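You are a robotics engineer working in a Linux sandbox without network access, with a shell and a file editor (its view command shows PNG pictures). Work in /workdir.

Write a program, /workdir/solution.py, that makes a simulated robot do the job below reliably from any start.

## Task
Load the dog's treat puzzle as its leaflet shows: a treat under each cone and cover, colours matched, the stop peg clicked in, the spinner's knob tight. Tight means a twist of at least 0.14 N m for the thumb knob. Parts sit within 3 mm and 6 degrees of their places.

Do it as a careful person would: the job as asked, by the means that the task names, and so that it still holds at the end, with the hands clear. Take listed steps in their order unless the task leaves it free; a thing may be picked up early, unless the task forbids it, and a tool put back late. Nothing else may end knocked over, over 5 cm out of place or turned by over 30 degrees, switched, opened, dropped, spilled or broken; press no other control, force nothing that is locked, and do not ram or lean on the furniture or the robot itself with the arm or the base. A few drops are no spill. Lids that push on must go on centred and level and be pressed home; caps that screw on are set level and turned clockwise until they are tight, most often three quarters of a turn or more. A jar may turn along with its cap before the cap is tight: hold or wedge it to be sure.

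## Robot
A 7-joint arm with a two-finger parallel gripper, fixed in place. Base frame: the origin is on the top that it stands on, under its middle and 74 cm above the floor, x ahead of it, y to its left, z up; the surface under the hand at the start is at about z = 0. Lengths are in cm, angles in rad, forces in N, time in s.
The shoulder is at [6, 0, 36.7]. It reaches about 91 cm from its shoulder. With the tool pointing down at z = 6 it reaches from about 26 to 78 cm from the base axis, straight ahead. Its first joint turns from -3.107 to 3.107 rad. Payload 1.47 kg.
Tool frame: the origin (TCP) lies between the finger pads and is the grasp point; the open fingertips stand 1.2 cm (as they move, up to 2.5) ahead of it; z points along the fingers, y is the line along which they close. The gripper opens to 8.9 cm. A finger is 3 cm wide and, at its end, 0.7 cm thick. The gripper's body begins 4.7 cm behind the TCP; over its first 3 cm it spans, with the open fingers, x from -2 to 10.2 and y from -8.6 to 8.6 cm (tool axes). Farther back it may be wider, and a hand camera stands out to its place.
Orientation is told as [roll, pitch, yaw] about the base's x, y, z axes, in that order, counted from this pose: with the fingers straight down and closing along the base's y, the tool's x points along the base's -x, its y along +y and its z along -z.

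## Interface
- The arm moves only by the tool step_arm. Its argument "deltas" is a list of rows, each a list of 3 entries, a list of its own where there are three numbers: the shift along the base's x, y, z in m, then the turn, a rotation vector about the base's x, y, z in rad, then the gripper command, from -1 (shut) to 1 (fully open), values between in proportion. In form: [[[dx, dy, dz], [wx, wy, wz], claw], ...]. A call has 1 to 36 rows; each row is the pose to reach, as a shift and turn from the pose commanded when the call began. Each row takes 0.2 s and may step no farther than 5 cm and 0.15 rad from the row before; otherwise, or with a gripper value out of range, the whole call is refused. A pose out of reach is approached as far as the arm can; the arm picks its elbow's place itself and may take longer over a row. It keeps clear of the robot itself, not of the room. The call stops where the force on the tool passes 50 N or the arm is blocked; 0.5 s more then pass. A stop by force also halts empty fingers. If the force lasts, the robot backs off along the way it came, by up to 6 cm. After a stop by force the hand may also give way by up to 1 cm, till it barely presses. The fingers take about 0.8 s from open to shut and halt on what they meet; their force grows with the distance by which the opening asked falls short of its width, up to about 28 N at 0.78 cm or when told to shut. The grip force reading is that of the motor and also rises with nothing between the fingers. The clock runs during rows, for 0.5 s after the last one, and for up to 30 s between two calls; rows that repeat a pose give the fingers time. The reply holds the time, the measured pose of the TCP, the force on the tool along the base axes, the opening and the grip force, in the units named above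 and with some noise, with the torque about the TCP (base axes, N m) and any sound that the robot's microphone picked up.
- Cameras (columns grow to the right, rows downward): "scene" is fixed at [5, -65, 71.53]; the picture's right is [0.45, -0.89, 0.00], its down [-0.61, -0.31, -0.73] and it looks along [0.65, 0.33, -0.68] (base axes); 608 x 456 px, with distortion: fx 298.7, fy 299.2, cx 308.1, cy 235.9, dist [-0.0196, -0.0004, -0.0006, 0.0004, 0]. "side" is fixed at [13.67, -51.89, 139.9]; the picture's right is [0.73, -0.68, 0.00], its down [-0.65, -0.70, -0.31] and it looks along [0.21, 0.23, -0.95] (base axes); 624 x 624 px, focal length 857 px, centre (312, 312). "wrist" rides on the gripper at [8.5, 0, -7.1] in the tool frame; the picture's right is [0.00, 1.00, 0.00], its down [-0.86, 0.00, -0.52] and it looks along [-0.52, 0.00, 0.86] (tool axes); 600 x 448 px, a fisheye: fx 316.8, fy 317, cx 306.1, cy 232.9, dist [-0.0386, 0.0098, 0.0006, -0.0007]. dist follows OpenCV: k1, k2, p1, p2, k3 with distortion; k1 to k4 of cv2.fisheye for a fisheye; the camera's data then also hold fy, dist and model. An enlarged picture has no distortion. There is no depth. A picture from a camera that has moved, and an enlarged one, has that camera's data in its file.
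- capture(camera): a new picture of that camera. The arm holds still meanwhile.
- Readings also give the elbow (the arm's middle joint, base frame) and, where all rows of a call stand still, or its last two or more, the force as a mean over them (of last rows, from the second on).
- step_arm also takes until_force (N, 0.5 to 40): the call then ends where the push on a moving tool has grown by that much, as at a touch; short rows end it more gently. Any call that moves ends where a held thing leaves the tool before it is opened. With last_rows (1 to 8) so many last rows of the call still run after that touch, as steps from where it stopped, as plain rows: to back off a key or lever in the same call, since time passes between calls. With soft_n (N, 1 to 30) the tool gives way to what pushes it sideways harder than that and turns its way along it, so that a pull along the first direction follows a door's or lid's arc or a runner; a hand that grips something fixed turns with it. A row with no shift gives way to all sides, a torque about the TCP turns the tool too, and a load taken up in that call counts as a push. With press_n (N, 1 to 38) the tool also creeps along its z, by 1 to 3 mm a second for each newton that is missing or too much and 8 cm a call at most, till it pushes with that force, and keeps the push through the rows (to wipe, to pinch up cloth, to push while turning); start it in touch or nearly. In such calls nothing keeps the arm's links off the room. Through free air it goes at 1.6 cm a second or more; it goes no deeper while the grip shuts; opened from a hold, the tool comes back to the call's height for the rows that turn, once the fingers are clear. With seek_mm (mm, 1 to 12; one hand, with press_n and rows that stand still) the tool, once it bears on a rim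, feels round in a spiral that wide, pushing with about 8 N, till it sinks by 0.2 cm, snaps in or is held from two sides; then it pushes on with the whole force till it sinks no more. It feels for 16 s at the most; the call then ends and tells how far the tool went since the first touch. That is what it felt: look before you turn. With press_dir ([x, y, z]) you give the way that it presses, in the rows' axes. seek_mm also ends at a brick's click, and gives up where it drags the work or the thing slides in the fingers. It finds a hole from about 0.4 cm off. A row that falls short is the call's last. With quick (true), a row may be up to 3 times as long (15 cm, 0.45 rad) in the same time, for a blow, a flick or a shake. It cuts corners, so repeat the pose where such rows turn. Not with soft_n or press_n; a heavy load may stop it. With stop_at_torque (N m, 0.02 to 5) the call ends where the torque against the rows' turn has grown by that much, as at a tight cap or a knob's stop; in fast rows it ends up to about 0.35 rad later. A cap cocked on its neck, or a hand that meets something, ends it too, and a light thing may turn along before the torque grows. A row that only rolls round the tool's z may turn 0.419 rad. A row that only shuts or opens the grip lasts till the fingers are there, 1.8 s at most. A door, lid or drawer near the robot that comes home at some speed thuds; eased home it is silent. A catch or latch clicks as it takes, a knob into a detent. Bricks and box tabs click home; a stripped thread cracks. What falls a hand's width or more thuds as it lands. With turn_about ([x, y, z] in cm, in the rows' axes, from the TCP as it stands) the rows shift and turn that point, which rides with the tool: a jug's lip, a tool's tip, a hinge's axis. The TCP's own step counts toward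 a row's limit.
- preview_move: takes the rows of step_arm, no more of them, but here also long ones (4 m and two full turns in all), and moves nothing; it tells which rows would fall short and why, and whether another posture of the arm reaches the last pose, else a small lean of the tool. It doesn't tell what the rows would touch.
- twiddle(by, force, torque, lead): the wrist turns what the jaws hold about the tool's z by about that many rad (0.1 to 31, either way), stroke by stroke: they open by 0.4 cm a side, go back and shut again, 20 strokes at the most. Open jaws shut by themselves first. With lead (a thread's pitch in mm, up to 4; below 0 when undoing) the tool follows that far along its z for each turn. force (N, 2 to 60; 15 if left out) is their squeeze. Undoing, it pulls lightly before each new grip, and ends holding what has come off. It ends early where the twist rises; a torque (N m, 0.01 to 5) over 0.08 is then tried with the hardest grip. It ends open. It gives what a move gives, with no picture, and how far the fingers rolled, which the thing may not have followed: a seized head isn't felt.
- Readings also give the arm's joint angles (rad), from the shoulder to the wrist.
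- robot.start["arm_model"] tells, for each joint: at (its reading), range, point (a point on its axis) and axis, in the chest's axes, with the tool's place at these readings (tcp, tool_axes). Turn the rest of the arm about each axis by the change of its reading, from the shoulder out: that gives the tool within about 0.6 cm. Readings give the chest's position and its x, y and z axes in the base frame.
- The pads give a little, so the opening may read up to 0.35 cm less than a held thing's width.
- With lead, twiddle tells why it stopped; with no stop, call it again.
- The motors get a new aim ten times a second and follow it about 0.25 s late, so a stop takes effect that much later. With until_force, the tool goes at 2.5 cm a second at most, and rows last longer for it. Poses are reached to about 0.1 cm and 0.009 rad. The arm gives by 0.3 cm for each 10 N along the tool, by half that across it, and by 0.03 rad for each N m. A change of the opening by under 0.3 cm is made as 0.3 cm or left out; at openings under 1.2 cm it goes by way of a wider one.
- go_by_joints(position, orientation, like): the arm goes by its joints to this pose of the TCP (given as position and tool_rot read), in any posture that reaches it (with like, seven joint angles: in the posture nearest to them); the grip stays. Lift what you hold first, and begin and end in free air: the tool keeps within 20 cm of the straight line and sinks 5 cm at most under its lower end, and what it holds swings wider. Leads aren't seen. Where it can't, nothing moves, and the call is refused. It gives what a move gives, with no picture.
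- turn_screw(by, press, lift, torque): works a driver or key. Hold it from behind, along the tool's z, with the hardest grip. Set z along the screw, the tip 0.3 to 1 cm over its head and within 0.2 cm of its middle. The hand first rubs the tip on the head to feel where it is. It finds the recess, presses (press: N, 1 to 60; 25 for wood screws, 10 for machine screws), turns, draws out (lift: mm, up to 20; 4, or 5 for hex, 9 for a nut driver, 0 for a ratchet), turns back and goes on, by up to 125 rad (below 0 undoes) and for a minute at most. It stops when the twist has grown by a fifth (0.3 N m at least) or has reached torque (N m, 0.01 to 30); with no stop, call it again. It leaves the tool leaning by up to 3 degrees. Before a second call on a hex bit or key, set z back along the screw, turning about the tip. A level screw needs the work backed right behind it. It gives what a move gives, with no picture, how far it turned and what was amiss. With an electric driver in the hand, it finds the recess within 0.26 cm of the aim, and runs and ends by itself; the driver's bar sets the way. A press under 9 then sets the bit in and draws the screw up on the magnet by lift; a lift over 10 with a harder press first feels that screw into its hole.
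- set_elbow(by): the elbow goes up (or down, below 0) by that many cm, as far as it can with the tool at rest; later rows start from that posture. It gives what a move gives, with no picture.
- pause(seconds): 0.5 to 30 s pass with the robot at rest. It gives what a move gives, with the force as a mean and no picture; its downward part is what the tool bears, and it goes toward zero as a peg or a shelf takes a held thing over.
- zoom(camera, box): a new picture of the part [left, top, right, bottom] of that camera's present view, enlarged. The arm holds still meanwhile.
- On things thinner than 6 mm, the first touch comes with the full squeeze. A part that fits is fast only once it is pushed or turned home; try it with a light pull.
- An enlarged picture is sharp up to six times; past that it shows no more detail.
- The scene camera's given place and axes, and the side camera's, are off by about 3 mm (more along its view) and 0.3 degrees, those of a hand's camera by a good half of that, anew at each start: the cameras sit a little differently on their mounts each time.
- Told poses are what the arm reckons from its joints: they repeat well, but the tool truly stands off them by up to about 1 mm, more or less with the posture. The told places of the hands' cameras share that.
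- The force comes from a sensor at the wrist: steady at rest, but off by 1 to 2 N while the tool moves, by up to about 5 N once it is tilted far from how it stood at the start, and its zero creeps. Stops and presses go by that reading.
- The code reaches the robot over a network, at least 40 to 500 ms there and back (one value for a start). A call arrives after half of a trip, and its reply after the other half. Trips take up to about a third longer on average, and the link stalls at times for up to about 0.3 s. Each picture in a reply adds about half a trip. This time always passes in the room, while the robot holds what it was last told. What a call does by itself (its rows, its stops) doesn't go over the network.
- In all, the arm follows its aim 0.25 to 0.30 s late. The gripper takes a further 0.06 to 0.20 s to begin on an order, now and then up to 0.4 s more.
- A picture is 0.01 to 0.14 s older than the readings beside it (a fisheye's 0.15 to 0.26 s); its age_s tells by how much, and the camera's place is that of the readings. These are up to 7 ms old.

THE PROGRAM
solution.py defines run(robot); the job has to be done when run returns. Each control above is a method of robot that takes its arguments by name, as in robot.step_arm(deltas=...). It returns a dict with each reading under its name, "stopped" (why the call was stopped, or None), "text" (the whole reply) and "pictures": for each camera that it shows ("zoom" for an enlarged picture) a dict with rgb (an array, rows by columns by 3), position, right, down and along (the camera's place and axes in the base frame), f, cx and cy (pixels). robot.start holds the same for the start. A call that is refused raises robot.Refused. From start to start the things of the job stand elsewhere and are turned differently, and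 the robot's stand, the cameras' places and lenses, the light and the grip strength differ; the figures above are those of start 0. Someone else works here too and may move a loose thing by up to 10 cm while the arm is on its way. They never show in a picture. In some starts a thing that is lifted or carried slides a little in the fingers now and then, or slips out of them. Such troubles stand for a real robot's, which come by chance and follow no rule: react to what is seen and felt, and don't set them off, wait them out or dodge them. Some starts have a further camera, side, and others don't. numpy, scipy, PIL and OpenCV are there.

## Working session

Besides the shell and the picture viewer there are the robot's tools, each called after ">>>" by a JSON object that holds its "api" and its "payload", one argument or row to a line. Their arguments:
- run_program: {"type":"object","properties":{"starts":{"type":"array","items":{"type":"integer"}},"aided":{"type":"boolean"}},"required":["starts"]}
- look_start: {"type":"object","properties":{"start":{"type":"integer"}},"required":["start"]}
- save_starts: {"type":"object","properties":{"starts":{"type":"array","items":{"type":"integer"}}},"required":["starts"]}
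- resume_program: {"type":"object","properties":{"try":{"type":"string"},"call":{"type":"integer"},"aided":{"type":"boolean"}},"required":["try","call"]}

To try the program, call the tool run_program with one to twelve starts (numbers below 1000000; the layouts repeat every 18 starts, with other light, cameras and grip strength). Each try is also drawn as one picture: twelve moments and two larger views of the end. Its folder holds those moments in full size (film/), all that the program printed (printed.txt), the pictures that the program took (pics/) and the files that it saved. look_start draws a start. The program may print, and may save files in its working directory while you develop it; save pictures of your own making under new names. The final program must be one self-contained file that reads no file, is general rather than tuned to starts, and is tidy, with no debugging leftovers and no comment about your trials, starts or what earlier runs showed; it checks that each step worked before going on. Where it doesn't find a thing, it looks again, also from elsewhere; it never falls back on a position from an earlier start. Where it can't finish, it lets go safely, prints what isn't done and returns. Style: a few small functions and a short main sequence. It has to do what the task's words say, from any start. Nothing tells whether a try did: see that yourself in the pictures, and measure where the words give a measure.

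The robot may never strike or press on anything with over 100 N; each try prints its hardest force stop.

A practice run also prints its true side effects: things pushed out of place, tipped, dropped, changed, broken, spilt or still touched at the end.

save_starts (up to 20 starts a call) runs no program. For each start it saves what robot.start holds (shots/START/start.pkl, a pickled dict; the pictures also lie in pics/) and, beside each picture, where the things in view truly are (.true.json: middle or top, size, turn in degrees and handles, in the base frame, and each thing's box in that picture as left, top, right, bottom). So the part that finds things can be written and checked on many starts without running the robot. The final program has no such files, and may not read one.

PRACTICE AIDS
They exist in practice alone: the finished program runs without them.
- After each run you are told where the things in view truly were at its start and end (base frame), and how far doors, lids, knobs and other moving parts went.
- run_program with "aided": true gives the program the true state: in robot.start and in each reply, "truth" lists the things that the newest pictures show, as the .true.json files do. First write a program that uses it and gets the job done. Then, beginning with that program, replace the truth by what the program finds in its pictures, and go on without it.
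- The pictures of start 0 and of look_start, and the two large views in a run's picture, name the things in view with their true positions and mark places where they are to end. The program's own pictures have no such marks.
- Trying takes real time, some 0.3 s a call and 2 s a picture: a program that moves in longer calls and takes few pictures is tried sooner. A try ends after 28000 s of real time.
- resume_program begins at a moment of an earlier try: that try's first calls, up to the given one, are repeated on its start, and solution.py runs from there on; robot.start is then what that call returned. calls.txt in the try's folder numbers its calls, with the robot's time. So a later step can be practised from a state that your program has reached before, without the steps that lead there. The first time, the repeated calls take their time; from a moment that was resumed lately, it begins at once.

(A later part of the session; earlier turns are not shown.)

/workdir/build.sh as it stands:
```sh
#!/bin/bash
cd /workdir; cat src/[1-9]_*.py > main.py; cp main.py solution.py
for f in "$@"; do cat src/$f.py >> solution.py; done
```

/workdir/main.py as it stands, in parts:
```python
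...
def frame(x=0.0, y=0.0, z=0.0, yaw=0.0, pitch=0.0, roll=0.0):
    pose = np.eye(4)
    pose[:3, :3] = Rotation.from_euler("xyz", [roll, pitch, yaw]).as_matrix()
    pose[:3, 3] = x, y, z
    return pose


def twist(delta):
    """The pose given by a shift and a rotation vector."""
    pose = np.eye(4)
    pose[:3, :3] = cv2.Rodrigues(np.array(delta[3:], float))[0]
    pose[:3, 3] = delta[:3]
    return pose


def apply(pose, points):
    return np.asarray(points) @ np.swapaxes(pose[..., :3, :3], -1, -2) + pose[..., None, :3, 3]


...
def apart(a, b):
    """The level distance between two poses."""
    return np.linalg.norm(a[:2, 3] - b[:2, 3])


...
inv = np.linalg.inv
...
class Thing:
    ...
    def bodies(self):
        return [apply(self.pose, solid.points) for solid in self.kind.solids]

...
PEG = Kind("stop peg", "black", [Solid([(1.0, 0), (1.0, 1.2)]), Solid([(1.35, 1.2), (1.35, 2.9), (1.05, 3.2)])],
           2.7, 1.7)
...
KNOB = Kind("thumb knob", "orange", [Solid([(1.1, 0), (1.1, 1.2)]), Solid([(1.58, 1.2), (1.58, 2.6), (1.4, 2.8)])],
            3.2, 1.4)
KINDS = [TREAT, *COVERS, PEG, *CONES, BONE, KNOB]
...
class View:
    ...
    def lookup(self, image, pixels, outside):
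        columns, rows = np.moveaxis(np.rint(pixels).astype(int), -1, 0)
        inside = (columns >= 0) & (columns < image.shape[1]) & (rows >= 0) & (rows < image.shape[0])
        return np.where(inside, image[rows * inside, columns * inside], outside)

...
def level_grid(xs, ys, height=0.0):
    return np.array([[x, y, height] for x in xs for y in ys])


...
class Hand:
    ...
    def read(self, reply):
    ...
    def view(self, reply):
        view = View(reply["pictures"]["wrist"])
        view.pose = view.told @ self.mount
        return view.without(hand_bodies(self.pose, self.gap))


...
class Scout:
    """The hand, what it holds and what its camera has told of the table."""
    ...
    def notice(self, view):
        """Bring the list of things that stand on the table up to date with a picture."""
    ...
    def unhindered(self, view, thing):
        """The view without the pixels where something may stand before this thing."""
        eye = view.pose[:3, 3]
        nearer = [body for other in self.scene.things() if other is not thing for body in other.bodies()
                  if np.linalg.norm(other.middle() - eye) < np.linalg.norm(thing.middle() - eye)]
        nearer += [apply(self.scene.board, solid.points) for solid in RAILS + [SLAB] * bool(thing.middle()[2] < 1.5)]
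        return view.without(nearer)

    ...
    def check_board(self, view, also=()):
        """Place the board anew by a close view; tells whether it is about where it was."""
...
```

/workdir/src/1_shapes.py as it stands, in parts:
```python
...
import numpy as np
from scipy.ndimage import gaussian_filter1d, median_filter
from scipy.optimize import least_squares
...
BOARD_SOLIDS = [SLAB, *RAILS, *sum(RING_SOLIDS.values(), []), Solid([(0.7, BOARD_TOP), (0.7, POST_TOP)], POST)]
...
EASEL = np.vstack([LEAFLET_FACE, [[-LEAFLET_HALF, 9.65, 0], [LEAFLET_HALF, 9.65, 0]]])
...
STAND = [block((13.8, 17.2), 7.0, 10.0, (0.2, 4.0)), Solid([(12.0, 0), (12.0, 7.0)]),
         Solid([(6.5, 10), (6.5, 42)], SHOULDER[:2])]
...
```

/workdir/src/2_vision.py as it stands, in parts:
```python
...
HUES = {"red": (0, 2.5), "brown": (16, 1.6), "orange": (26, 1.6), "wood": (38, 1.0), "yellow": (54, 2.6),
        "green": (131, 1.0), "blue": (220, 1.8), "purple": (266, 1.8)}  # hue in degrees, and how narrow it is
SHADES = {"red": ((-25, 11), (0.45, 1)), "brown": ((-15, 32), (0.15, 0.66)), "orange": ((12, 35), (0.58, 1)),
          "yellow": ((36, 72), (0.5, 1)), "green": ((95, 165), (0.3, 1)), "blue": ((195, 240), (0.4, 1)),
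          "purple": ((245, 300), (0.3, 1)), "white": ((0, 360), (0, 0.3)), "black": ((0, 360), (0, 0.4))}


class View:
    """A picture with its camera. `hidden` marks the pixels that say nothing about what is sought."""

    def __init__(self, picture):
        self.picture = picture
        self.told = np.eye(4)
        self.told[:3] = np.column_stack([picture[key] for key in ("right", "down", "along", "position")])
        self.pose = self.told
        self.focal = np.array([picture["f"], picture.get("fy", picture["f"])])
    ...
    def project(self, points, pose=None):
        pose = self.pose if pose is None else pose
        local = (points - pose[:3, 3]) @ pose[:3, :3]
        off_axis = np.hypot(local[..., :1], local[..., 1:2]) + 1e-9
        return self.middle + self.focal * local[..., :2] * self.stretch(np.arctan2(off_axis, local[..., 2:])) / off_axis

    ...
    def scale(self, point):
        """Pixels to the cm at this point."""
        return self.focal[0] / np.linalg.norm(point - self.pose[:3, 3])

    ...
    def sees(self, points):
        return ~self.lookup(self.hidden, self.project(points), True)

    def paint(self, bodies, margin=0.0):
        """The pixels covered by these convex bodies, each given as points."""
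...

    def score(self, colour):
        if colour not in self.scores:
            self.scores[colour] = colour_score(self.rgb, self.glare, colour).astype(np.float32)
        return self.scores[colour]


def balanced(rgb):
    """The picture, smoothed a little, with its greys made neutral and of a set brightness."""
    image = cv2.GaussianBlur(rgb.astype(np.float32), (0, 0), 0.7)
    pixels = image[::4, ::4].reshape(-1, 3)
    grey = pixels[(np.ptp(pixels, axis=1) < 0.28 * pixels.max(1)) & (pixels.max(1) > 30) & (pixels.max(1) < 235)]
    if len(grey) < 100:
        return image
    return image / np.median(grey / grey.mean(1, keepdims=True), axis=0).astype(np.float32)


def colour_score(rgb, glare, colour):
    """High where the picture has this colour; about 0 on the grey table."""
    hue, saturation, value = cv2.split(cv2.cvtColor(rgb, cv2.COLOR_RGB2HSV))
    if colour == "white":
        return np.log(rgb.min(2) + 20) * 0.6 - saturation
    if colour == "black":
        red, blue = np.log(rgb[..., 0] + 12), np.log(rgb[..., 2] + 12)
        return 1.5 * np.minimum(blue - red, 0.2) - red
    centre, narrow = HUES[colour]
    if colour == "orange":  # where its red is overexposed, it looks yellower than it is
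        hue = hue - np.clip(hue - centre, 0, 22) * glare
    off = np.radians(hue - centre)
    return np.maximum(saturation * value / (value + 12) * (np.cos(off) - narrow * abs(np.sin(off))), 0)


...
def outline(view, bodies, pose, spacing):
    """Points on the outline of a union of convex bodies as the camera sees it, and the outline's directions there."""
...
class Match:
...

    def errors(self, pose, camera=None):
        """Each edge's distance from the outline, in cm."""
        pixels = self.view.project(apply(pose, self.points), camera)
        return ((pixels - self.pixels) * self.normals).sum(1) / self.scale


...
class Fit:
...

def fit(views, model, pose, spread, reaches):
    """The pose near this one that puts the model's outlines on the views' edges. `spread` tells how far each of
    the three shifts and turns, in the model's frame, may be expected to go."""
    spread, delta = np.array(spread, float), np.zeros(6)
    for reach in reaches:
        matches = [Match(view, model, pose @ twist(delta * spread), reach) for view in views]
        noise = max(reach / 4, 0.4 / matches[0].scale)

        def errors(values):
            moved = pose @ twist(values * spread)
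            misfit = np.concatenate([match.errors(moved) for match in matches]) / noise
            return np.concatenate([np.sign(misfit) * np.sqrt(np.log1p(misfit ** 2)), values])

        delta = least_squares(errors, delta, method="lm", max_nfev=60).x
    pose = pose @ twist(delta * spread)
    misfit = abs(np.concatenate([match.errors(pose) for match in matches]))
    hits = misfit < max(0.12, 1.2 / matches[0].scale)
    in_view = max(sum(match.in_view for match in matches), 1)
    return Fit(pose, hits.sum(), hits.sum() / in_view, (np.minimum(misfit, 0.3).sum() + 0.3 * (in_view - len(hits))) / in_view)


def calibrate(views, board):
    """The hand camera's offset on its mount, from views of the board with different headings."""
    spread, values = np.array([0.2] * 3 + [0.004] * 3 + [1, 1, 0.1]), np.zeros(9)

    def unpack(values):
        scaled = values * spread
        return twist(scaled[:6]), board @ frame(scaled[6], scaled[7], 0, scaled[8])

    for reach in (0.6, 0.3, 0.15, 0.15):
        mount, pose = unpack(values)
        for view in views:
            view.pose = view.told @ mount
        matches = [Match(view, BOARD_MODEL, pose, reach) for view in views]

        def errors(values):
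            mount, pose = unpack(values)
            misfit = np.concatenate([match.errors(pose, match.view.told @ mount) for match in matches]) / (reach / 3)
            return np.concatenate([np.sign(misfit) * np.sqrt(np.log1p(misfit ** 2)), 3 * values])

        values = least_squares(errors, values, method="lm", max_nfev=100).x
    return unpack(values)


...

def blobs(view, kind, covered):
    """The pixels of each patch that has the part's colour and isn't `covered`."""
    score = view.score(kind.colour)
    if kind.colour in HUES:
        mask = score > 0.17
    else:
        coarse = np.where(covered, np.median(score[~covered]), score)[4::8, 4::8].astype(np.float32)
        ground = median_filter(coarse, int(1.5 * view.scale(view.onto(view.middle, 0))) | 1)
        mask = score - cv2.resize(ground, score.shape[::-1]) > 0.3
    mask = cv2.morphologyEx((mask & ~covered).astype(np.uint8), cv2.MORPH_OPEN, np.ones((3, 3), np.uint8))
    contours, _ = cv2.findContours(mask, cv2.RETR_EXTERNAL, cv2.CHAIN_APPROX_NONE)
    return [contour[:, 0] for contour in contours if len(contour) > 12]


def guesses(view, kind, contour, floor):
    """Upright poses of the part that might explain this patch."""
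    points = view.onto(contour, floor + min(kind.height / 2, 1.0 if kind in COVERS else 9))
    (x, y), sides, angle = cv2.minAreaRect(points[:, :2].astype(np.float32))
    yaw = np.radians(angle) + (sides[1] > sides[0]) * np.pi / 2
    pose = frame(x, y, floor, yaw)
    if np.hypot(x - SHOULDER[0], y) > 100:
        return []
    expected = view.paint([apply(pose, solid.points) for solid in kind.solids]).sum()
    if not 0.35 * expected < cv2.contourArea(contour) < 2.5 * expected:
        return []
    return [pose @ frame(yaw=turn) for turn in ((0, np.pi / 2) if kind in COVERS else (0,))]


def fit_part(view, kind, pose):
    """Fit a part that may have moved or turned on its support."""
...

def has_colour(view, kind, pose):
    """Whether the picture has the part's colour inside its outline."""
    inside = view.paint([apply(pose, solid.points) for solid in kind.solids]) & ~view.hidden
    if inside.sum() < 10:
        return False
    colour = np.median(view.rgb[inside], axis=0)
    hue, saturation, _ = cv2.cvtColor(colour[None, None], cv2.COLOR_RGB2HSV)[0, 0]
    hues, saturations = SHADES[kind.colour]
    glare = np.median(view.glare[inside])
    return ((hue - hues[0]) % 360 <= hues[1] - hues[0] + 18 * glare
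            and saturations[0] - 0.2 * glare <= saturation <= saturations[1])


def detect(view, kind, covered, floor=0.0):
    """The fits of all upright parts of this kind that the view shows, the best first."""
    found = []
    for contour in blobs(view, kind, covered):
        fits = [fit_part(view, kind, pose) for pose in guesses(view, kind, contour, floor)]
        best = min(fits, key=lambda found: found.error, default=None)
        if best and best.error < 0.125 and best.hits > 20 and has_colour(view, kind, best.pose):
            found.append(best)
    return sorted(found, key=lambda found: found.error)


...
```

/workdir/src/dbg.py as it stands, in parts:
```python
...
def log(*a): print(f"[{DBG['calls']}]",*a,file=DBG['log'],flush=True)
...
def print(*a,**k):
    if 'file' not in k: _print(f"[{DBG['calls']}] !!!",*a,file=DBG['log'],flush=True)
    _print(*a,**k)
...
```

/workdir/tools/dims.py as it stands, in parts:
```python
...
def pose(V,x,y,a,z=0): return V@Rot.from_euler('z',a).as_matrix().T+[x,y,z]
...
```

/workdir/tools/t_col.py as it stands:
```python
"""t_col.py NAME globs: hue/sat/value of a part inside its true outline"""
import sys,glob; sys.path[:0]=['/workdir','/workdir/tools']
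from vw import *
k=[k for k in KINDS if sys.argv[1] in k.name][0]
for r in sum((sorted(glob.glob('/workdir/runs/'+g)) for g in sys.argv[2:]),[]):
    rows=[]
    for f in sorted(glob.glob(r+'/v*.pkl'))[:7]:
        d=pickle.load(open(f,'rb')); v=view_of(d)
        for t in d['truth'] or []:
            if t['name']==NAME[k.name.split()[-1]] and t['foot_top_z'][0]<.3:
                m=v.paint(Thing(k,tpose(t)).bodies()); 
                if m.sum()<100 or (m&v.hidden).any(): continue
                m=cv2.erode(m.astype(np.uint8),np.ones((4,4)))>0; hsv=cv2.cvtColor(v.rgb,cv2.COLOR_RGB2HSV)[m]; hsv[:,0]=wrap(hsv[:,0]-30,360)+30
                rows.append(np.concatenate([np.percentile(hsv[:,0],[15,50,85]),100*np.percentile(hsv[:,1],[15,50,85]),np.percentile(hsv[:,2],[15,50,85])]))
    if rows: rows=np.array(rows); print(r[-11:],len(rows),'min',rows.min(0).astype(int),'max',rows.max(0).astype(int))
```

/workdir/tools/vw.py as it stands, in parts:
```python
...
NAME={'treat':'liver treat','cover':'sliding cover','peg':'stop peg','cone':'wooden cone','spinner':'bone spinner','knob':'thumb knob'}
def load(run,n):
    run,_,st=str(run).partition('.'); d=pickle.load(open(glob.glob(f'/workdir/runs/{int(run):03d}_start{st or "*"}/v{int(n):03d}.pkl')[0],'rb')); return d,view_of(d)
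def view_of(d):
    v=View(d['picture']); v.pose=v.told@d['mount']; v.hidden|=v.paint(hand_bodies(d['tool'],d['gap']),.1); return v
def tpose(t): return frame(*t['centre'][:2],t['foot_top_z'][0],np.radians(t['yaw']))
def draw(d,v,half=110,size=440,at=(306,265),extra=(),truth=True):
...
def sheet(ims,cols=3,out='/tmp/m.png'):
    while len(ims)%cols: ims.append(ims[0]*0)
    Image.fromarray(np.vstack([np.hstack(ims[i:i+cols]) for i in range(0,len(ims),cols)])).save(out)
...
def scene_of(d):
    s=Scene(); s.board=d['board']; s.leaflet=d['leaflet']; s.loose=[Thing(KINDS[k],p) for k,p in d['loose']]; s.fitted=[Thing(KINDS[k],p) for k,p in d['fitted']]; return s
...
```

View /tmp/m.png

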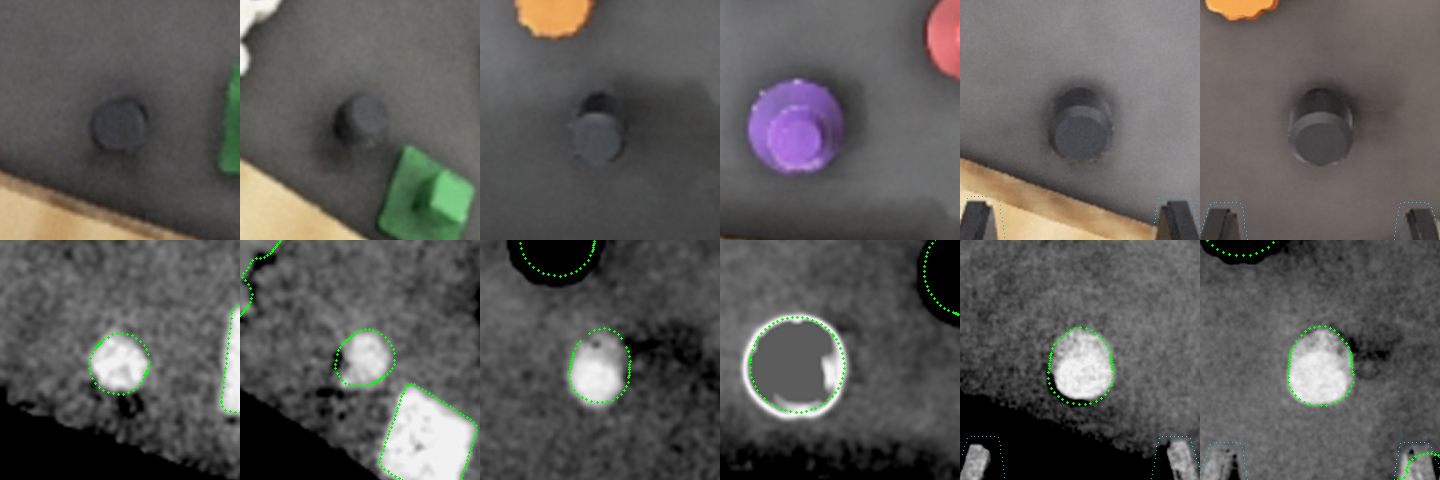

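```bash
cd /workdir && cat > tools/t_fit.py <<'E'
"""t_fit.py globs: accuracy of part and board fits in recorded views"""
import sys,glob,collections; sys.path[:0]=['/workdir','/workdir/tools']
from vw import *
from multiprocessing import Pool
def kind_of(v,t):
    ks=[k for k in KINDS if NAME[k.name.split()[-1]]==t['name']]
    if len(ks)<2: return ks[0] if ks else None
    m=v.paint(Thing(ks[0],tpose(t)).bodies()); return max(ks,key=lambda k:v.score(k.colour)[m].mean()) if m.any() else None
def one(r):
    rng=np.random.default_rng(0); out=[]
    ds=[(f,pickle.load(open(f,'rb'))) for f in sorted(glob.glob(r+'/v*.pkl'))]; mount=ds[-1][1]['mount']
    for i,(f,d) in enumerate(ds):
        if not d['truth'] or d['board'] is None or (i>6 and d['load'] is None and i%3 and abs(d['tool'][2,3])<0): continue
        d['mount']=mount; v=view_of(d); W=Scout.__new__(Scout); W.scene=s=scene_of(d)
        B=[t for t in d['truth'] if t['name']=='puzzle board']
        if B and d['load']:
            k=KINDS[d['load'][0]]; s.board=frame(*B[0]['centre'][:2],0,np.radians(B[0]['yaw'])); T=s.board; s.board=T@frame(*rng.normal(0,.15,2)); ok=W.check_board(v,[Thing(k,d['tool']@d['load'][1])])
            p=apply(inv(T),d['tool'][:3,3])[0]; out.append(('board',np.linalg.norm((apply(s.board,p)-apply(T,p))[0,:2]) if ok else 9,0,f))
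        if B: s.board=frame(*B[0]['centre'][:2],0,np.radians(B[0]['yaw']))
        ts=[(kind_of(v,t),t) for t in d['truth'] if t['name'] in NAME.values() and t['foot_top_z'][0]<.2 and t['tilt']<3]
        s.loose=[Thing(k,tpose(t)) for k,t in ts if k]; s.fitted=[]
        for th in s.loose:
            near=apart(th.pose,d['tool'])<6 and d['tool'][2,3]<14 and not d['load']
            if not near and i>2: continue
            if v.scale(th.pose[:3,3])<5.5 or v.sees(apply(th.pose,th.kind.points)).mean()<.85 or (near and d['gap']<th.kind.width+1.5): continue
            u=W.unhindered(v,th)
            if u.sees(apply(th.pose,th.kind.points)).mean()<.6: continue
            g=fit_part(u,th.kind,th.pose@frame(*rng.normal(0,.2,2)))
            out.append((th.kind.name.split()[-1]+(' near' if near else ' far'),apart(g.pose,th.pose),g.error if has_colour(u,th.kind,g.pose) else 1+g.error,f))
    return out
if __name__=='__main__':
    R=collections.defaultdict(list)
    for o in Pool(2).map(one,sum((sorted(glob.glob('/workdir/runs/'+g)) for g in sys.argv[1:]),[])):
        for k,*x in o: R[k].append(x)
    for k in sorted(R):
        e=np.array([x[:2] for x in R[k]]); print(f"{k:14s} n{len(e):4d} pos mean {e[:,0].mean():.3f} 90% {np.percentile(e[:,0],90):.3f} max {e[:,0].max():.2f} {R[k][e[:,0].argmax()][2][14:-4]:18s} fit mean {e[:,1].mean():.3f} 90% {np.percentile(e[:,1],90):.3f} max {e[:,1].max():.3f} {R[k][e[:,1].argmax()][2][14:-4]}")
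E
export OMP_NUM_THREADS=1; time python3 tools/t_fit.py '019*' '025*'
python3 - <<'E'
import re
p='/workdir/src/2_vision.py'; s=open(p).read()
s=s.replace('''    if colour == "black":
        red, blue = np.log(rgb[..., 0] + 12), np.log(rgb[..., 2] + 12)
        return 1.5 * np.minimum(blue - red, 0.2) - red
''','''    if colour == "black":  # little darker than the table, but bluer
        red, blue = np.log(rgb[..., 0] + 8), np.log(rgb[..., 2] + 8)
        return 3.5 * np.clip(blue - red, -0.1, 0.13) - 0.6 * red - np.maximum(saturation - 0.25, 0)
''')
s=s.replace('''"black": ((0, 360), (0, 0.4))''','''"black": ((180, 255), (0.045, 0.25))''')
s=s.replace('''    def errors(self, pose, camera=None):
        """Each edge's distance from the outline, in cm."""
        pixels = self.view.project(apply(pose, self.points), camera)
        return ((pixels - self.pixels) * self.normals).sum(1) / self.scale
''','''    def errors(self, pose, bleed, camera=None):
        """Each edge's distance from the outline, in cm, if colours bleed outward by that many pixels."""
        pixels = self.view.project(apply(pose, self.points), camera)
        return (((pixels - self.pixels) * self.normals).sum(1) + bleed) / self.scale
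''')
s=s.replace("spread, delta = np.array(spread, float), np.zeros(6)","spread, delta = np.array(spread, float), np.zeros(7)")
s=s.replace("pose @ twist(delta * spread)","pose @ twist(delta[:6] * spread)")
s=s.replace("moved = pose @ twist(values * spread)","moved = pose @ twist(values[:6] * spread)")
s=s.replace("[match.errors(moved) for match in matches]","[match.errors(moved, bleed(values[6])) for match in matches]")
s=s.replace("[match.errors(pose) for match in matches]","[match.errors(pose, bleed(delta[6])) for match in matches]")
s=s.replace("match.errors(pose, match.view.told @ mount)","match.errors(pose, bleed(values[9]), match.view.told @ mount)")
s=s.replace("[1, 1, 0.1]), np.zeros(9)","[1, 1, 0.1, 0]), np.zeros(10)")
s=s.replace('''def fit(views,''','''def bleed(value):
    return 0.7 + 1.3 * np.tanh(value / 4)


def fit(views,''')
open(p,'w').write(s)
E
./build.sh dbg; time python3 tools/t_fit.py '019*' '025*'
```

```text
board          n  99 pos mean 0.097 90% 0.165 max 0.24 025_start10/v096   fit mean 0.000 90% 0.000 max 0.000 019_start1/v022
cone far       n  37 pos mean 0.152 90% 0.246 max 0.29 025_start8/v008    fit mean 0.075 90% 0.096 max 0.114 025_start6/v008
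cone near      n  21 pos mean 0.105 90% 0.168 max 0.23 025_start9/v215    fit mean 0.048 90% 0.055 max 0.069 019_start3/v165
cover far      n  34 pos mean 0.222 90% 0.425 max 0.57 019_start2/v008    fit mean 0.085 90% 0.127 max 0.153 019_start1/v003
cover near     n  20 pos mean 0.105 90% 0.161 max 0.17 025_start8/v099    fit mean 0.046 90% 0.061 max 0.069 019_start1/v087
knob far       n  18 pos mean 0.241 90% 0.373 max 0.44 025_start6/v006    fit mean 0.290 90% 1.099 max 1.129 025_start6/v004
knob near      n  30 pos mean 0.125 90% 0.171 max 0.22 025_start7/v262    fit mean 0.103 90% 0.086 max 1.076 019_start4/v296
peg far        n  20 pos mean 0.249 90% 0.489 max 0.61 019_start3/v006    fit mean 0.068 90% 0.101 max 0.108 025_start8/v006
peg near       n   8 pos mean 0.135 90% 0.199 max 0.22 019_start4/v140    fit mean 0.068 90% 0.092 max 0.105 019_start3/v145
spinner far    n  17 pos mean 0.187 90% 0.296 max 0.34 019_start3/v006    fit mean 0.073 90% 0.105 max 0.112 025_start7/v004
spinner near   n   4 pos mean 0.083 90% 0.173 max 0.22 025_start8/v210    fit mean 0.044 90% 0.046 max 0.046 019_start4/v210
treat far      n  63 pos mean 0.202 90% 0.338 max 0.47 025_start5/v004    fit mean 0.045 90% 0.062 max 0.078 025_start6/v008
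treat near     n  61 pos mean 0.091 90% 0.143 max 0.19 025_start8/v071    fit mean 0.024 90% 0.031 max 0.037 019_start2/v074
board          n  99 pos mean 0.096 90% 0.174 max 0.24 019_start4/v123    fit mean 0.000 90% 0.000 max 0.000 019_start1/v022
cone far       n  37 pos mean 0.151 90% 0.237 max 0.28 019_start1/v007    fit mean 0.039 90% 0.052 max 0.062 025_start9/v004
cone near      n  21 pos mean 0.099 90% 0.160 max 0.20 025_start8/v182    fit mean 0.037 90% 0.051 max 0.064 019_start3/v165
cover far      n  34 pos mean 0.188 90% 0.300 max 0.42 019_start2/v008    fit mean 0.032 90% 0.049 max 0.062 025_start5/v006
cover near     n  20 pos mean 0.100 90% 0.174 max 0.22 019_start3/v122    fit mean 0.019 90% 0.025 max 0.037 025_start10/v087
knob far       n  18 pos mean 0.135 90% 0.197 max 0.36 025_start10/v004   fit mean 0.150 90% 0.350 max 1.058 025_start10/v004
knob near      n  30 pos mean 0.091 90% 0.135 max 0.15 025_start7/v262    fit mean 0.072 90% 0.047 max 1.034 019_start4/v296
peg far        n  20 pos mean 0.247 90% 0.474 max 0.67 019_start3/v006    fit mean 0.156 90% 0.199 max 1.089 025_start8/v008
peg near       n   8 pos mean 0.153 90% 0.218 max 0.26 019_start3/v145    fit mean 0.053 90% 0.076 max 0.077 019_start3/v145
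spinner far    n  17 pos mean 0.187 90% 0.290 max 0.34 019_start3/v006    fit mean 0.072 90% 0.104 max 0.113 025_start7/v004
spinner near   n   4 pos mean 0.089 90% 0.159 max 0.20 025_start8/v210    fit mean 0.034 90% 0.037 max 0.037 025_start8/v210
treat far      n  63 pos mean 0.195 90% 0.344 max 0.41 019_start3/v004    fit mean 0.037 90% 0.048 max 0.061 019_start3/v008
treat near     n  61 pos mean 0.091 90% 0.144 max 0.19 025_start9/v047    fit mean 0.021 90% 0.027 max 0.030 019_start2/v060
real	0m13.392s
user	0m23.698s
sys	0m0.659s

real	0m13.222s
user	0m22.920s
sys	0m0.827s
```

```bash
cd /workdir && cat > /tmp/k4.py <<'E'
import sys,glob; sys.path[:0]=['/workdir','/workdir/tools']
from vw import *
ims=[]
for r,n,k in (('25.10',4,KNOB),('19.4',296,KNOB),('25.8',8,PEG),('19.3',145,PEG),('19.3',6,PEG)):
    d,_=load(r,n); d['mount']=pickle.load(open(sorted(glob.glob(f"/workdir/runs/0{r[:2]}_start{r[3:]}/v*.pkl"))[-1],'rb'))['mount']; v=view_of(d)
    P=tpose([t for t in d['truth'] if t['name']==k.name][0]); at=v.project(P[:3,3][None]+[0,0,1.4])[0]; f=fit_part(v,k,P)
    m=v.paint(Thing(k,f.pose).bodies())&~v.hidden; c=np.median(v.rgb[m],0); print(r,n,cv2.cvtColor(c[None,None],cv2.COLOR_RGB2HSV),np.median(v.glare[m]),np.median(v.picture['rgb'][m],0),f.pose[:3,3]-P[:3,3])
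    ims.append(draw(d,v,int(4*v.scale(P[:3,3])),280,at,[(k.solids,f.pose,(255,0,255))]))
sheet(ims,5)
E
OMP_NUM_THREADS=1 python3 /tmp/k4.py
```

```text
25.10 4 [[[ 27.83   0.57 228.49]]] 0.0 [233. 164. 100.] [-0.24  0.26  0.  ]
19.4 296 [[[ 54.31   0.61 245.42]]] 1.0 [255. 230.  92.] [ 0.07 -0.05  0.  ]
25.8 8 [[[80.37  0.03 35.57]]] 0.0 [35. 33. 31.] [-0.43  0.2   0.  ]
19.3 145 [[[218.99   0.12  49.99]]] 0.0 [42. 46. 53.] [0.26 0.03 0.  ]
19.3 6 [[[220.72   0.13  39.5 ]]] 0.0 [33. 36. 41.] [-0.04  0.67  0.  ]
```

View /tmp/m.png

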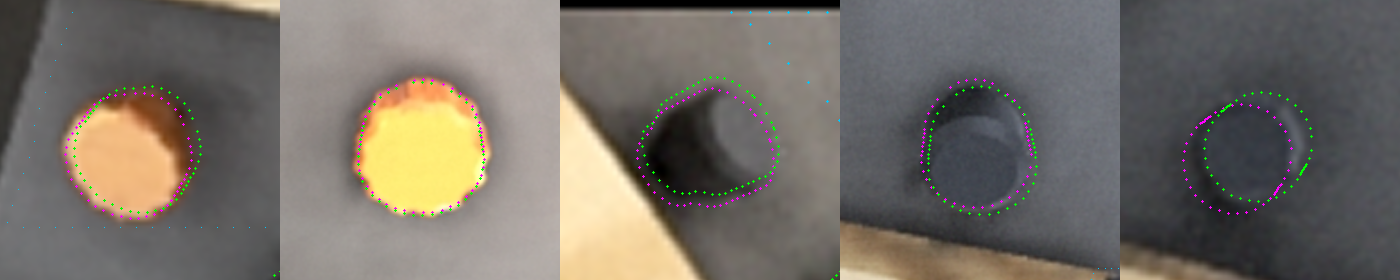

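```bash
cd /workdir && export OMP_NUM_THREADS=1; sed -i 's/+ 18 \* glare/+ 25 * glare/; s/"orange": ((12, 35), (0.58, 1))/"orange": ((12, 35), (0.53, 1))/; s/np.clip(hue - centre, 0, 22) \* glare/np.clip(hue - centre, 0, 28) * glare/' src/2_vision.py
cp src/2_vision.py /tmp/v.py
for w in "3.5 0.3 8" "4 0.15 8" "4 0.0 8" "4 0.3 3" "4 0.15 3"; do set -- $w; sed "s/return 3.5 \* np.clip(blue - red, -0.1, 0.13) - 0.6 \* red/return $1 * np.clip(blue - red, -0.1, 0.13) - $2 * red/; s/\] + 8)/] + $3)/g" /tmp/v.py > src/2_vision.py; ./build.sh dbg; echo $w; python3 tools/t_fit.py '019*' '025*' | grep peg; done; cp /tmp/v.py src/2_vision.py
```

```text
3.5 0.3 8
peg far        n  20 pos mean 0.242 90% 0.456 max 0.60 019_start3/v006    fit mean 0.269 90% 1.067 max 1.112 025_start8/v008
peg near       n   8 pos mean 0.142 90% 0.221 max 0.27 019_start3/v145    fit mean 0.051 90% 0.066 max 0.067 019_start3/v145
4 0.15 8
peg far        n  20 pos mean 0.238 90% 0.439 max 0.57 019_start3/v006    fit mean 0.235 90% 1.084 max 1.154 025_start8/v008
peg near       n   8 pos mean 0.150 90% 0.244 max 0.28 019_start3/v145    fit mean 0.055 90% 0.075 max 0.088 025_start8/v146
4 0.0 8
peg far        n  20 pos mean 0.231 90% 0.378 max 0.56 019_start3/v008    fit mean 0.149 90% 0.150 max 1.166 025_start8/v008
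peg near       n   8 pos mean 0.148 90% 0.259 max 0.27 019_start3/v145    fit mean 0.064 90% 0.085 max 0.098 025_start8/v146
4 0.3 3
peg far        n  20 pos mean 0.236 90% 0.430 max 0.58 019_start3/v006    fit mean 0.221 90% 1.053 max 1.115 025_start8/v008
peg near       n   8 pos mean 0.144 90% 0.226 max 0.27 019_start3/v145    fit mean 0.051 90% 0.066 max 0.068 025_start8/v146
4 0.15 3
peg far        n  20 pos mean 0.237 90% 0.422 max 0.54 019_start3/v006    fit mean 0.233 90% 1.081 max 1.157 025_start8/v008
peg near       n   8 pos mean 0.146 90% 0.240 max 0.28 019_start3/v145    fit mean 0.054 90% 0.077 max 0.085 025_start8/v146
```

```bash
cd /workdir && cp /tmp/v.py src/2_vision.py; sed -i 's/return 3.5 \* np.clip(blue - red, -0.1, 0.13) - 0.6 \* red/return 3.5 * np.clip(blue - red, -0.1, 0.13) - 0.5 * red/' src/2_vision.py; ./build.sh dbg; grep -h "check_load" runs/019*/log.txt runs/025*/log.txt | awk '{print}' | grep -E "MOVED|[ \[-]0\.[2-9]|[1-9]\.[0-9]+ *\]" | cut -c1-150; grep -c check_load runs/019*/log.txt runs/025*/log.txt | tr '\n' ' '; git -C /workdir log --oneline 2>/dev/null | head -3
```

```text
[96] check_load: (n47 s0.68 e0.108)  err [-0.04  0.    0.43] yaw 0.3
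[120] check_load: (n70 s0.82 e0.072)  err [ 0.02  0.02 -0.05] yaw 0.3
[97] check_load: (n64 s1.00 e0.008)  err [ 0.09 -0.01  0.01] yaw 0.3
[123] check_load: (n84 s0.98 e0.045)  err [ 0.12  0.03 -0.01] yaw 0.4
[104] check_load: (n85 s0.98 e0.034)  err [-0.01  0.01  0.01] yaw -0.3
[128] check_load: (n66 s0.77 e0.083)  err [ 0.07  0.04 -0.02] yaw -0.2
[99] check_load: (n70 s1.00 e0.016)  err [ 0.05 -0.14 -0.08] yaw -0.4
[123] check_load: (n62 s0.71 e0.100)  err [ 0.05 -0.05 -0.02] yaw -0.9
[216] check_load: (n73 s0.99 e0.027) MOVED [0.01 0.05 0.01] [ 0.21  0.13 -3.66] err [ 0.05 -0.16  0.03] yaw -0.6
[218] check_load: (n69 s0.96 e0.031)  err [ 0.11 -0.15 -0.05] yaw -0.8 TILT 2
[96] check_load: (n100 s1.00 e0.020)  err [ 0.04  0.   -0.04] yaw 0.4
[120] check_load: (n91 s0.99 e0.028)  err [ 0.02  0.03 -0.02] yaw 0.4
[153] check_load: (n79 s0.95 e0.047)  err [ 0.03 -0.05 -0.03] yaw 0.4
[244] check_load: (n79 s0.96 e0.026)  err [ 0.01 -0.07 -0.01] yaw 0.5
[283] check_load: (n25 s0.51 e0.164)  err [ 0.52 -0.31  1.03]
[129] check_load: (n56 s0.67 e0.112)  err [-0.08 -0.05 -0.  ] yaw 0.2
[39] check_load: (n12 s0.43 e0.190)  err [-0.03  0.11  0.77]
[136] check_load: (n91 s1.00 e0.027)  err [ 0.01  0.09 -0.03] yaw 0.3
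runs/019_start1/log.txt:9 runs/019_start2/log.txt:11 runs/019_start3/log.txt:11 runs/019_start4/log.txt:13 runs/025_start10/log.txt:7 runs/025_start5/log.txt:5 runs/025_start6/log.txt:4 runs/025_start7/log.txt:13 runs/025_start8/log.txt:13 runs/025_start9/log.txt:13 
```

```bash
cd /workdir && export OMP_NUM_THREADS=1; sed -i 's/\[:7\]:/[:int(os.environ.get("N",7))]:/; s/^import sys,glob/import os,sys,glob/' tools/t_col.py; N=99 python3 tools/t_col.py spinner '019*' '025*'; cat > /tmp/k5.py <<'E'
import sys,glob; sys.path[:0]=['/workdir','/workdir/tools']
from vw import *
for r in sorted(glob.glob('/workdir/runs/019*')+glob.glob('/workdir/runs/025*')):
    o=[]
    for f in sorted(glob.glob(r+'/v*.pkl'))[::2]:
        d=pickle.load(open(f,'rb'))
        if d['board'] is None: continue
        v=view_of(d); P=apply(d['board'],level_grid((-30,-25,-20,20,25,30),(-12,-6,0,6))); P=P[v.sees(P)]
        if len(P)>4: o.append(np.median(v.lookup(v.rgb.max(2),v.project(P),0)))
    print(r[-11:],int(min(o)),int(max(o)),end='; ')
E
python3 /tmp/k5.py
```

```text
/019_start1 13 min [-142 -126   52    0    0    3   35  164  200] max [ 46  57 116   3   7  26 145 234 256]
/019_start2 7 min [ 45  66  75   2   3   5  60 191 208] max [ 57 183 199   4   5  12 163 236 260]
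/019_start3 7 min [ 38  41  45   7   7   8  73 203 211] max [ 40  44  52   9  10  11 155 236 268]
/019_start4 9 min [-148  114  133    2    2    4   81  228  237] max [ 70 204 207   4   6  11 239 255 263]
025_start10 5 min [ 45  48  50   4   7  12  59 148 213] max [ 49  52  56   5   9  16  98 178 244]
/025_start5 1 min [ 72 151 163   2   2   3 120 198 204] max [ 72 151 163   2   2   3 120 198 204]
/025_start6 7 min [-140 -133   70    0    0    2   69  203  207] max [ 53 148 195   2   4  13 193 244 261]
/025_start7 5 min [ 46  54  60   2   3   5  69 192 203] max [ 50  82 110   4   4  12 184 247 257]
/025_start8 5 min [-148   64  104    2    3    8   85  230  238] max [ 51 193 208   6  11  13 157 260 272]
/025_start9 12 min [ 46  88 124   3   4   7  63 177 201] max [ 63 132 171   4   5  13 150 210 244]
/019_start1 65 103; /019_start2 62 110; /019_start3 66 107; /019_start4 69 128; 025_start10 60 106; /025_start5 62 85; /025_start6 54 94; /025_start7 63 112; /025_start8 80 122; /025_start9 56 96; 
```

```bash
cd /workdir && cat > tools/t_treat.sh <<'E'
#!/bin/bash
for d in "$@"; do for f in /workdir/runs/$d/log.txt; do awk '/pick: treat True/{p=$8" "$9" psi"$11" lean"$13} /check_load/{c=$0; sub(/.*err/,"",c)} /lower:/{l=$3" z"$6} /RESULT treat/{r=$0; sub(/.*treat /,"",r); sub(/yaw.*tilt/,"",r); sub(/t=.*/,"",r); gsub(/[\[\]]/,"",r); split(r,a," "); printf "%.2f  %s | %s | %s | %s\n", sqrt(a[1]^2+a[2]^2), r, p, c, l}' $f; done; done | sort -r
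E
chmod +x tools/t_treat.sh; tools/t_treat.sh '019*' '025*' | cut -c1-120
```

```text
0.39  -0.38  0.08  0.    0  | 5.7 r22 psi0.0 lean-15 |  [-0.18  0.09  0.02] | 0.02 z6.5)
0.34  -0.26  0.22  0.    0  | 6.9 r25 psi0.1 lean-8 |  [-0.1   0.04  0.01] | 0.01 z5.6)
0.31   0.31 -0.03 -0.    0  | 4.9 r20 psi-0.1 lean-22 |  [ 0.03 -0.03 -0.  ] | -0.00 z6.5)
0.28  -0.07  0.27  0.    0  | 4.4 r56 psi0.0 lean-0 |  [-0.02 -0.01  0.02] | -0.02 z6.5)
0.26  -0.07 -0.25  0.    0  | 6.2 r15 psi-1.8 lean56 |  [-0.01 -0.07  0.03] | 0.03 z7.0)
0.25  -0.25  0.02  0.    0  | 4.3 r60 psi0.1 lean-0 |  [-0.03 -0.03  0.03] | 0.02 z5.6)
0.24  -0.21  0.11 -0.    0  | 5.3 r27 psi0.1 lean-8 |  [ 0.1  -0.02 -0.05] | 0.04 z6.6)
0.24   0.23  0.05 -0.    0  | 3.8 r26 psi-0.0 lean-8 |  [ 0.01 -0.02 -0.01] | 0.03 z5.6)
0.21  -0.14  0.15  0.    0  | 6.2 r26 psi0.0 lean-8 |  [-0.05  0.08 -0.04] | 0.04 z6.5)
0.21   0.14 -0.16 -0.    0  | 5.1 r20 psi-0.1 lean-22 |  [ 0.11 -0.03  0.02] | 0.02 z7.2)
0.20  -0.17 -0.1   0.    0  | 4.1 r66 psi-0.0 lean-0 |  [-0.12 -0.03 -0.05] | 0.06 z6.5)
0.18  -0.07  0.17 -0.    0  | 6.9 r24 psi-0.1 lean-8 |  [ 0.08 -0.01 -0.02] | 0.08 z6.5)
0.18  -0.03  0.18 -0.    0  | 7.1 r25 psi0.0 lean-8 |  [-0.05  0.1  -0.01] | -0.01 z6.6)
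0.18   0.14 -0.11 -0.    0  | 4.5 r27 psi0.1 lean-8 |  [ 0.01 -0.02 -0.03] | -0.02 z6.6)
0.18   0.04  0.18 -0.    0  | 6.4 r34 psi-1.4 lean-0 |  [-0.01 -0.02  0.05] | -0.02 z5.7)
0.17  -0.16 -0.06 -0.    0  | 6.2 r32 psi1.2 lean-0 |  [-0.14  0.04 -0.03] | 0.09 z6.5)
0.17  -0.07 -0.15  0.    0  | 6.6 r32 psi-0.1 lean-0 |  [-0.02  0.03 -0.02] | 0.04 z5.7)
0.17   0.17 -0.03 -0.    0  | 4.3 r29 psi0.1 lean-0 |  [ 0.05  0.03 -0.02] | -0.02 z5.7)
0.16  -0.03 -0.16  0.    0  | 6.5 r19 psi-0.0 lean-22 |  [-0.02  0.06  0.06] | 0.02 z7.2)
0.16  -0.01  0.16 -0.    0  | 5.7 r20 psi-0.0 lean-22 |  [ 0.06  0.06 -0.02] | -0.03 z7.2)
0.15  -0.11  0.1   0.    0  | 5.8 r62 psi-0.3 lean-0 |  [-0.11  0.06 -0.01] | 0.03 z6.5)
0.15   0.12 -0.09  0.    0  | 4.8 r80 psi-0.1 lean37 |  [-0.03 -0.04  0.01] | -0.04 z6.1)
0.15   0.11 -0.1   0.    0  | 4.5 r69 psi0.1 lean-0 |  [-0.03 -0.14  0.  ] | -0.04 z5.7)
0.15   0.11  0.1  -0.    0  | 5.8 r24 psi-0.7 lean-30 |  [-0.01 -0.05 -0.03] | -0.01 z7.2)
0.14  -0.04  0.13 -0.    0  | 6.2 r29 psi-0.0 lean-0 |  [ 0.   -0.01  0.05] | 0.06 z6.6)
0.13  0.08 0.1  0.    0  | 5.4 r33 psi0.1 lean-0 |  [-0.06  0.13 -0.03] | -0.01 z6.5)
0.12  -0.12  0.03  0.    0  | 6.2 r30 psi-0.0 lean-0 |  [ 0.04  0.01 -0.01] | 0.01 z6.5)
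0.12  -0.02 -0.12 -0.    0  | 5.5 r20 psi-0.4 lean-22 |  [-0.13 -0.02  0.02] | -0.02 z7.2)
0.11  -0.04  0.1  -0.    0  | 5.0 r29 psi0.0 lean-0 |  [-0.03 -0.03  0.01] | -0.03 z6.6)
0.10  -0.1   0.02  0.    0  | 4.8 r60 psi0.1 lean-0 |  [-0.04 -0.06  0.06] | -0.01 z6.6)
0.10  -0.07 -0.07  0.    0  | 7.0 r72 psi-0.0 lean8 |  [-0.14 -0.06  0.05] | -0.03 z6.5)
0.10   0.07 -0.07 -0.    0  | 5.6 r18 psi0.1 lean-22 |  [-0.11  0.04  0.01] | -0.02 z7.1)
0.10   0.05 -0.09  0.    0  | 3.9 r72 psi0.1 lean8 |  [0.03 0.   0.03] | -0.01 z6.6)
0.09  -0.07  0.06 -0.    0  | 5.0 r38 psi0.1 lean-0 |  [-0.13 -0.11  0.02] | 0.05 z5.6)
0.09  -0.05  0.07  0.    0  | 5.8 r19 psi0.1 lean-22 |  [-0.02  0.03 -0.05] | 0.02 z6.1)
0.09   0.05 -0.07 -0.    0  | 4.3 r24 psi-0.0 lean-8 |  [0.08 0.09 0.06] | -0.06 z6.5)
0.08  0.04 0.07 0.    0  | 5.5 r78 psi-0.0 lean30 |  [-0.03  0.11  0.77] | -0.03 z6.1)
0.08  -0.08  0.01 -0.    0  | 5.1 r30 psi0.0 lean-0 |  [0.07 0.03 0.07] | 0.04 z5.6)
0.08   0.08 -0.01 -0.    0  | 4.3 r38 psi0.2 lean-0 |  [-0.18 -0.09  0.  ] | 0.01 z5.7)
0.08   0.04  0.07 -0.    0  | 5.2 r28 psi0.1 lean-0 |  [ 0.   -0.01  0.04] | 0.04 z6.5)
0.07  -0.04  0.06 -0.    0  | 6.4 r27 psi-0.4 lean-8 |  [-0.04  0.06 -0.01] | 0.02 z5.6)
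0.05  0.   0.05 0.    0  | 6.0 r71 psi0.0 lean8 |  [0.05 0.02 0.03] | 0.01 z6.5)
0.05  -0.05  0.01 -0.    0  | 6.0 r30 psi0.3 lean-0 |  [ 0.04  0.05 -0.02] | 0.02 z6.6)
0.05  -0.05  0.    0.    0  | 4.1 r68 psi-0.1 lean-0 |  [-0.06  0.04  0.04] | -0.05 z5.7)
0.05   0.   -0.05  0.    0  | 5.2 r60 psi0.0 lean-0 |  [-0.02  0.07  0.01] | -0.01 z6.6)
0.04  -0.   -0.04  0.    0  | 4.8 r62 psi0.0 lean-0 |  [-0.03  0.02  0.07] | -0.06 z6.6)
0.02  -0.02 -0.01  0.    0  | 4.5 r70 psi-0.1 lean8 |  [-0.08  0.03  0.1 ] | -0.00 z5.7)
0.02  -0.02  0.01 -0.    0  | 4.2 r29 psi0.0 lean-0 |  [ 0.08 -0.06  0.07] | 0.02 z6.6)
0.02   0.02 -0.01 -0.    0  | 5.1 r30 psi-0.0 lean-0 |  [0.02 0.07 0.04] | 0.02 z6.6)
```

```bash
cd /workdir && export OMP_NUM_THREADS=1; python3 - <<'E'
p='/workdir/src/2_vision.py'; s=open(p).read()
a=s.index('SHADES = {'); b=s.index('class View')
s=s[:a]+'''SHADES = {"red": ((-25, 11), (0.45, 1)), "brown": ((-15, 24), (0.25, 0.66)), "orange": ((12, 35), (0.53, 1)),
          "yellow": ((36, 72), (0.5, 1)), "green": ((95, 165), (0.3, 1)), "blue": ((195, 240), (0.4, 1)),
          "purple": ((245, 300), (0.3, 1)), "white": ((0, 360), (0, 0.25)),
          "black": ((180, 255), (0.05, 0.25))}  # ranges of hue and saturation


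'''+s[b:]
a=s.index('    def score(self, colour):'); b=s.index('def balanced')
s=s[:a]+'''    def score(self, colour):
        if colour not in self.scores:
            self.scores[colour] = colour_score(self.rgb, self.glare, colour).astype(np.float32)
        return self.scores[colour]

    def shade(self, colour):
        """The pixels that have this colour."""
        hue, saturation, value = cv2.split(cv2.cvtColor(self.rgb, cv2.COLOR_RGB2HSV))
        hues, saturations = SHADES[colour]
        return (((hue - hues[0]) % 360 <= hues[1] - hues[0] + 25 * self.glare) & (value > 140 * (colour == "white"))
                & (saturations[0] - 0.2 * self.glare <= saturation) & (saturation <= saturations[1]))


'''+s[b:]
a=s.index('def blobs('); b=s.index('def guesses')
s=s[:a]+'''def blobs(view, kind, covered):
    """The outline of each patch that has the part's colour and isn't `covered`."""
    mask = view.score(kind.colour) > 0.17 if kind.colour in HUES else view.shade(kind.colour)
    mask = cv2.morphologyEx((mask & ~covered).astype(np.uint8), cv2.MORPH_OPEN, np.ones((3, 3), np.uint8))
    contours, _ = cv2.findContours(mask, cv2.RETR_EXTERNAL, cv2.CHAIN_APPROX_NONE)
    return [contour[:, 0] for contour in contours if len(contour) > 12]


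'''+s[b:]
a=s.index('def has_colour('); b=s.index('def detect')
s=s[:a]+'''def has_colour(view, kind, pose):
    """Whether the picture has the part's colour inside its outline."""
    inside = view.paint(Thing(kind, pose).bodies()) & ~view.hidden
    return inside.sum() > 10 and view.shade(kind.colour)[inside].mean() > 0.3


'''+s[b:]
s=s.replace("0.7 + 1.3 * np.tanh(value / 4)","1.0 + 1.8 * np.tanh(value / 5)")
open(p,'w').write(s)
p='/workdir/src/1_shapes.py'; s=open(p).read()
s=s.replace("import gaussian_filter1d, median_filter","import gaussian_filter1d")
open(p,'w').write(s)
E
./build.sh dbg; python3 tools/t_fit.py '019*' '025*'
cat > tools/t_sv.py <<'E'
"""t_sv.py globs: detections in the first views of recorded runs against the truth"""
import sys,glob,collections; sys.path[:0]=['/workdir','/workdir/tools']
from t_fit import *
def one(r):
    ds=[(f,pickle.load(open(f,'rb'))) for f in sorted(glob.glob(r+'/v*.pkl'))]; last=[d for f,d in ds if d['leaflet'] is not None and np.any(d['mount']!=np.eye(4))][0]; out=[]
    for f,d in [(f,d) for f,d in ds if d['board'] is not None and d['truth'] and not d['load']][:int(os.environ.get('N',6))]:
        d['mount']=last['mount']; v=view_of(d); W=Scout.__new__(Scout); W.scene=s=scene_of(last); s.loose=[]; s.fitted=scene_of(d).fitted; 
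        if s.fitted: s.board=d['board']
        s.add=s_add=lambda t,L=[]: found.append(t); found=[]; W.notice(v)
        fixed=[apply(s.board,x.points) for x in BOARD_SOLIDS]+[STAND[0].points,apply(s.leaflet,EASEL)]; cov=v.hidden|v.paint(fixed,.2)
        for t in d['truth']:
            if t['name'] in NAME.values() and t['foot_top_z'][0]<.2 and t['tilt']<3 and (k:=kind_of(v,t)):
                P=tpose(t); m=[x for x in found if x.kind is k and apart(x.pose,P)<1]; found=[x for x in found if x not in m]
                if m: out.append(('ok',k.name.split()[-1],m[0].quality,''))
                elif v.scale(P[:3,3])>5.6 and np.mean(v.lookup(cov,v.project(apply(P,k.points)),True))<.1:
                    g=fit_part(v,k,P); out.append(('MISS',k.name,g.error,f'{f[14:-4]} scale {v.scale(P[:3,3]):.1f} col {has_colour(v,k,g.pose)} px {v.project(P[:3,3][None])[0]}'))
        out+=[('FALSE',x.kind.name,x.quality,f'{f[14:-4]} {x.pose[:2,3]} px {v.project(x.pose[:3,3][None])[0]}') for x in found]
    return out
import os
if __name__=='__main__':
    R=sum(Pool(2).map(one,sum((sorted(glob.glob('/workdir/runs/'+g)) for g in sys.argv[1:]),[])),[])
    print(collections.Counter(r[1] for r in R if r[0]=='ok'))
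    for r in R:
        if r[0]!='ok': print(r[0],r[1],f'{r[2]:.3f}',r[3])
E
python3 tools/t_sv.py '019*' '025*'
```

```text
board          n  99 pos mean 0.095 90% 0.174 max 0.24 019_start4/v123    fit mean 0.000 90% 0.000 max 0.000 019_start1/v022
cone far       n  37 pos mean 0.151 90% 0.238 max 0.28 019_start1/v007    fit mean 0.039 90% 0.052 max 0.063 025_start10/v004
cone near      n  21 pos mean 0.099 90% 0.161 max 0.20 025_start8/v182    fit mean 0.037 90% 0.052 max 0.064 019_start3/v165
cover far      n  34 pos mean 0.188 90% 0.302 max 0.42 019_start2/v008    fit mean 0.032 90% 0.049 max 0.063 025_start5/v006
cover near     n  20 pos mean 0.100 90% 0.174 max 0.22 019_start3/v122    fit mean 0.018 90% 0.025 max 0.037 025_start10/v087
knob far       n  18 pos mean 0.134 90% 0.196 max 0.35 025_start10/v004   fit mean 0.039 90% 0.049 max 0.060 025_start10/v004
knob near      n  30 pos mean 0.086 90% 0.127 max 0.14 025_start7/v274    fit mean 0.038 90% 0.043 max 0.068 025_start7/v262
peg far        n  20 pos mean 0.244 90% 0.455 max 0.66 019_start3/v006    fit mean 0.058 90% 0.087 max 0.110 019_start3/v006
peg near       n   8 pos mean 0.152 90% 0.220 max 0.26 019_start3/v145    fit mean 0.050 90% 0.072 max 0.073 019_start3/v145
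spinner far    n  17 pos mean 0.188 90% 0.291 max 0.34 019_start3/v006    fit mean 0.072 90% 0.105 max 0.114 025_start7/v004
spinner near   n   4 pos mean 0.088 90% 0.155 max 0.19 025_start8/v210    fit mean 0.034 90% 0.036 max 0.037 025_start8/v210
treat far      n  63 pos mean 0.195 90% 0.346 max 0.42 025_start7/v004    fit mean 0.037 90% 0.047 max 0.068 019_start3/v008
treat near     n  61 pos mean 0.091 90% 0.143 max 0.19 025_start9/v047    fit mean 0.021 90% 0.027 max 0.031 025_start8/v031
Counter({'treat': 156, 'cone': 49, 'cover': 47, 'peg': 36, 'knob': 28, 'spinner': 27})
MISS spinner 0.122 019_start2/v014 scale 7.7 col True px [562.85 239.93]
MISS spinner 0.147 019_start4/v014 scale 7.4 col True px [518.9  298.19]
MISS spinner 0.043 025_start10/v014 scale 7.8 col True px [ 61.13 250.41]
FALSE treat 0.625 025_start10/v014 [74.78 -4.81] px [495.91 322.6 ]
MISS spinner 0.147 025_start6/v014 scale 7.8 col True px [506.52 294.47]
MISS stop peg 0.033 025_start7/v014 scale 8.7 col True px [479.46 283.7 ]
MISS stop peg 0.088 025_start8/v008 scale 5.6 col True px [511.75  22.88]
MISS stop peg 0.085 025_start8/v014 scale 8.9 col True px [493.35 258.19]
```

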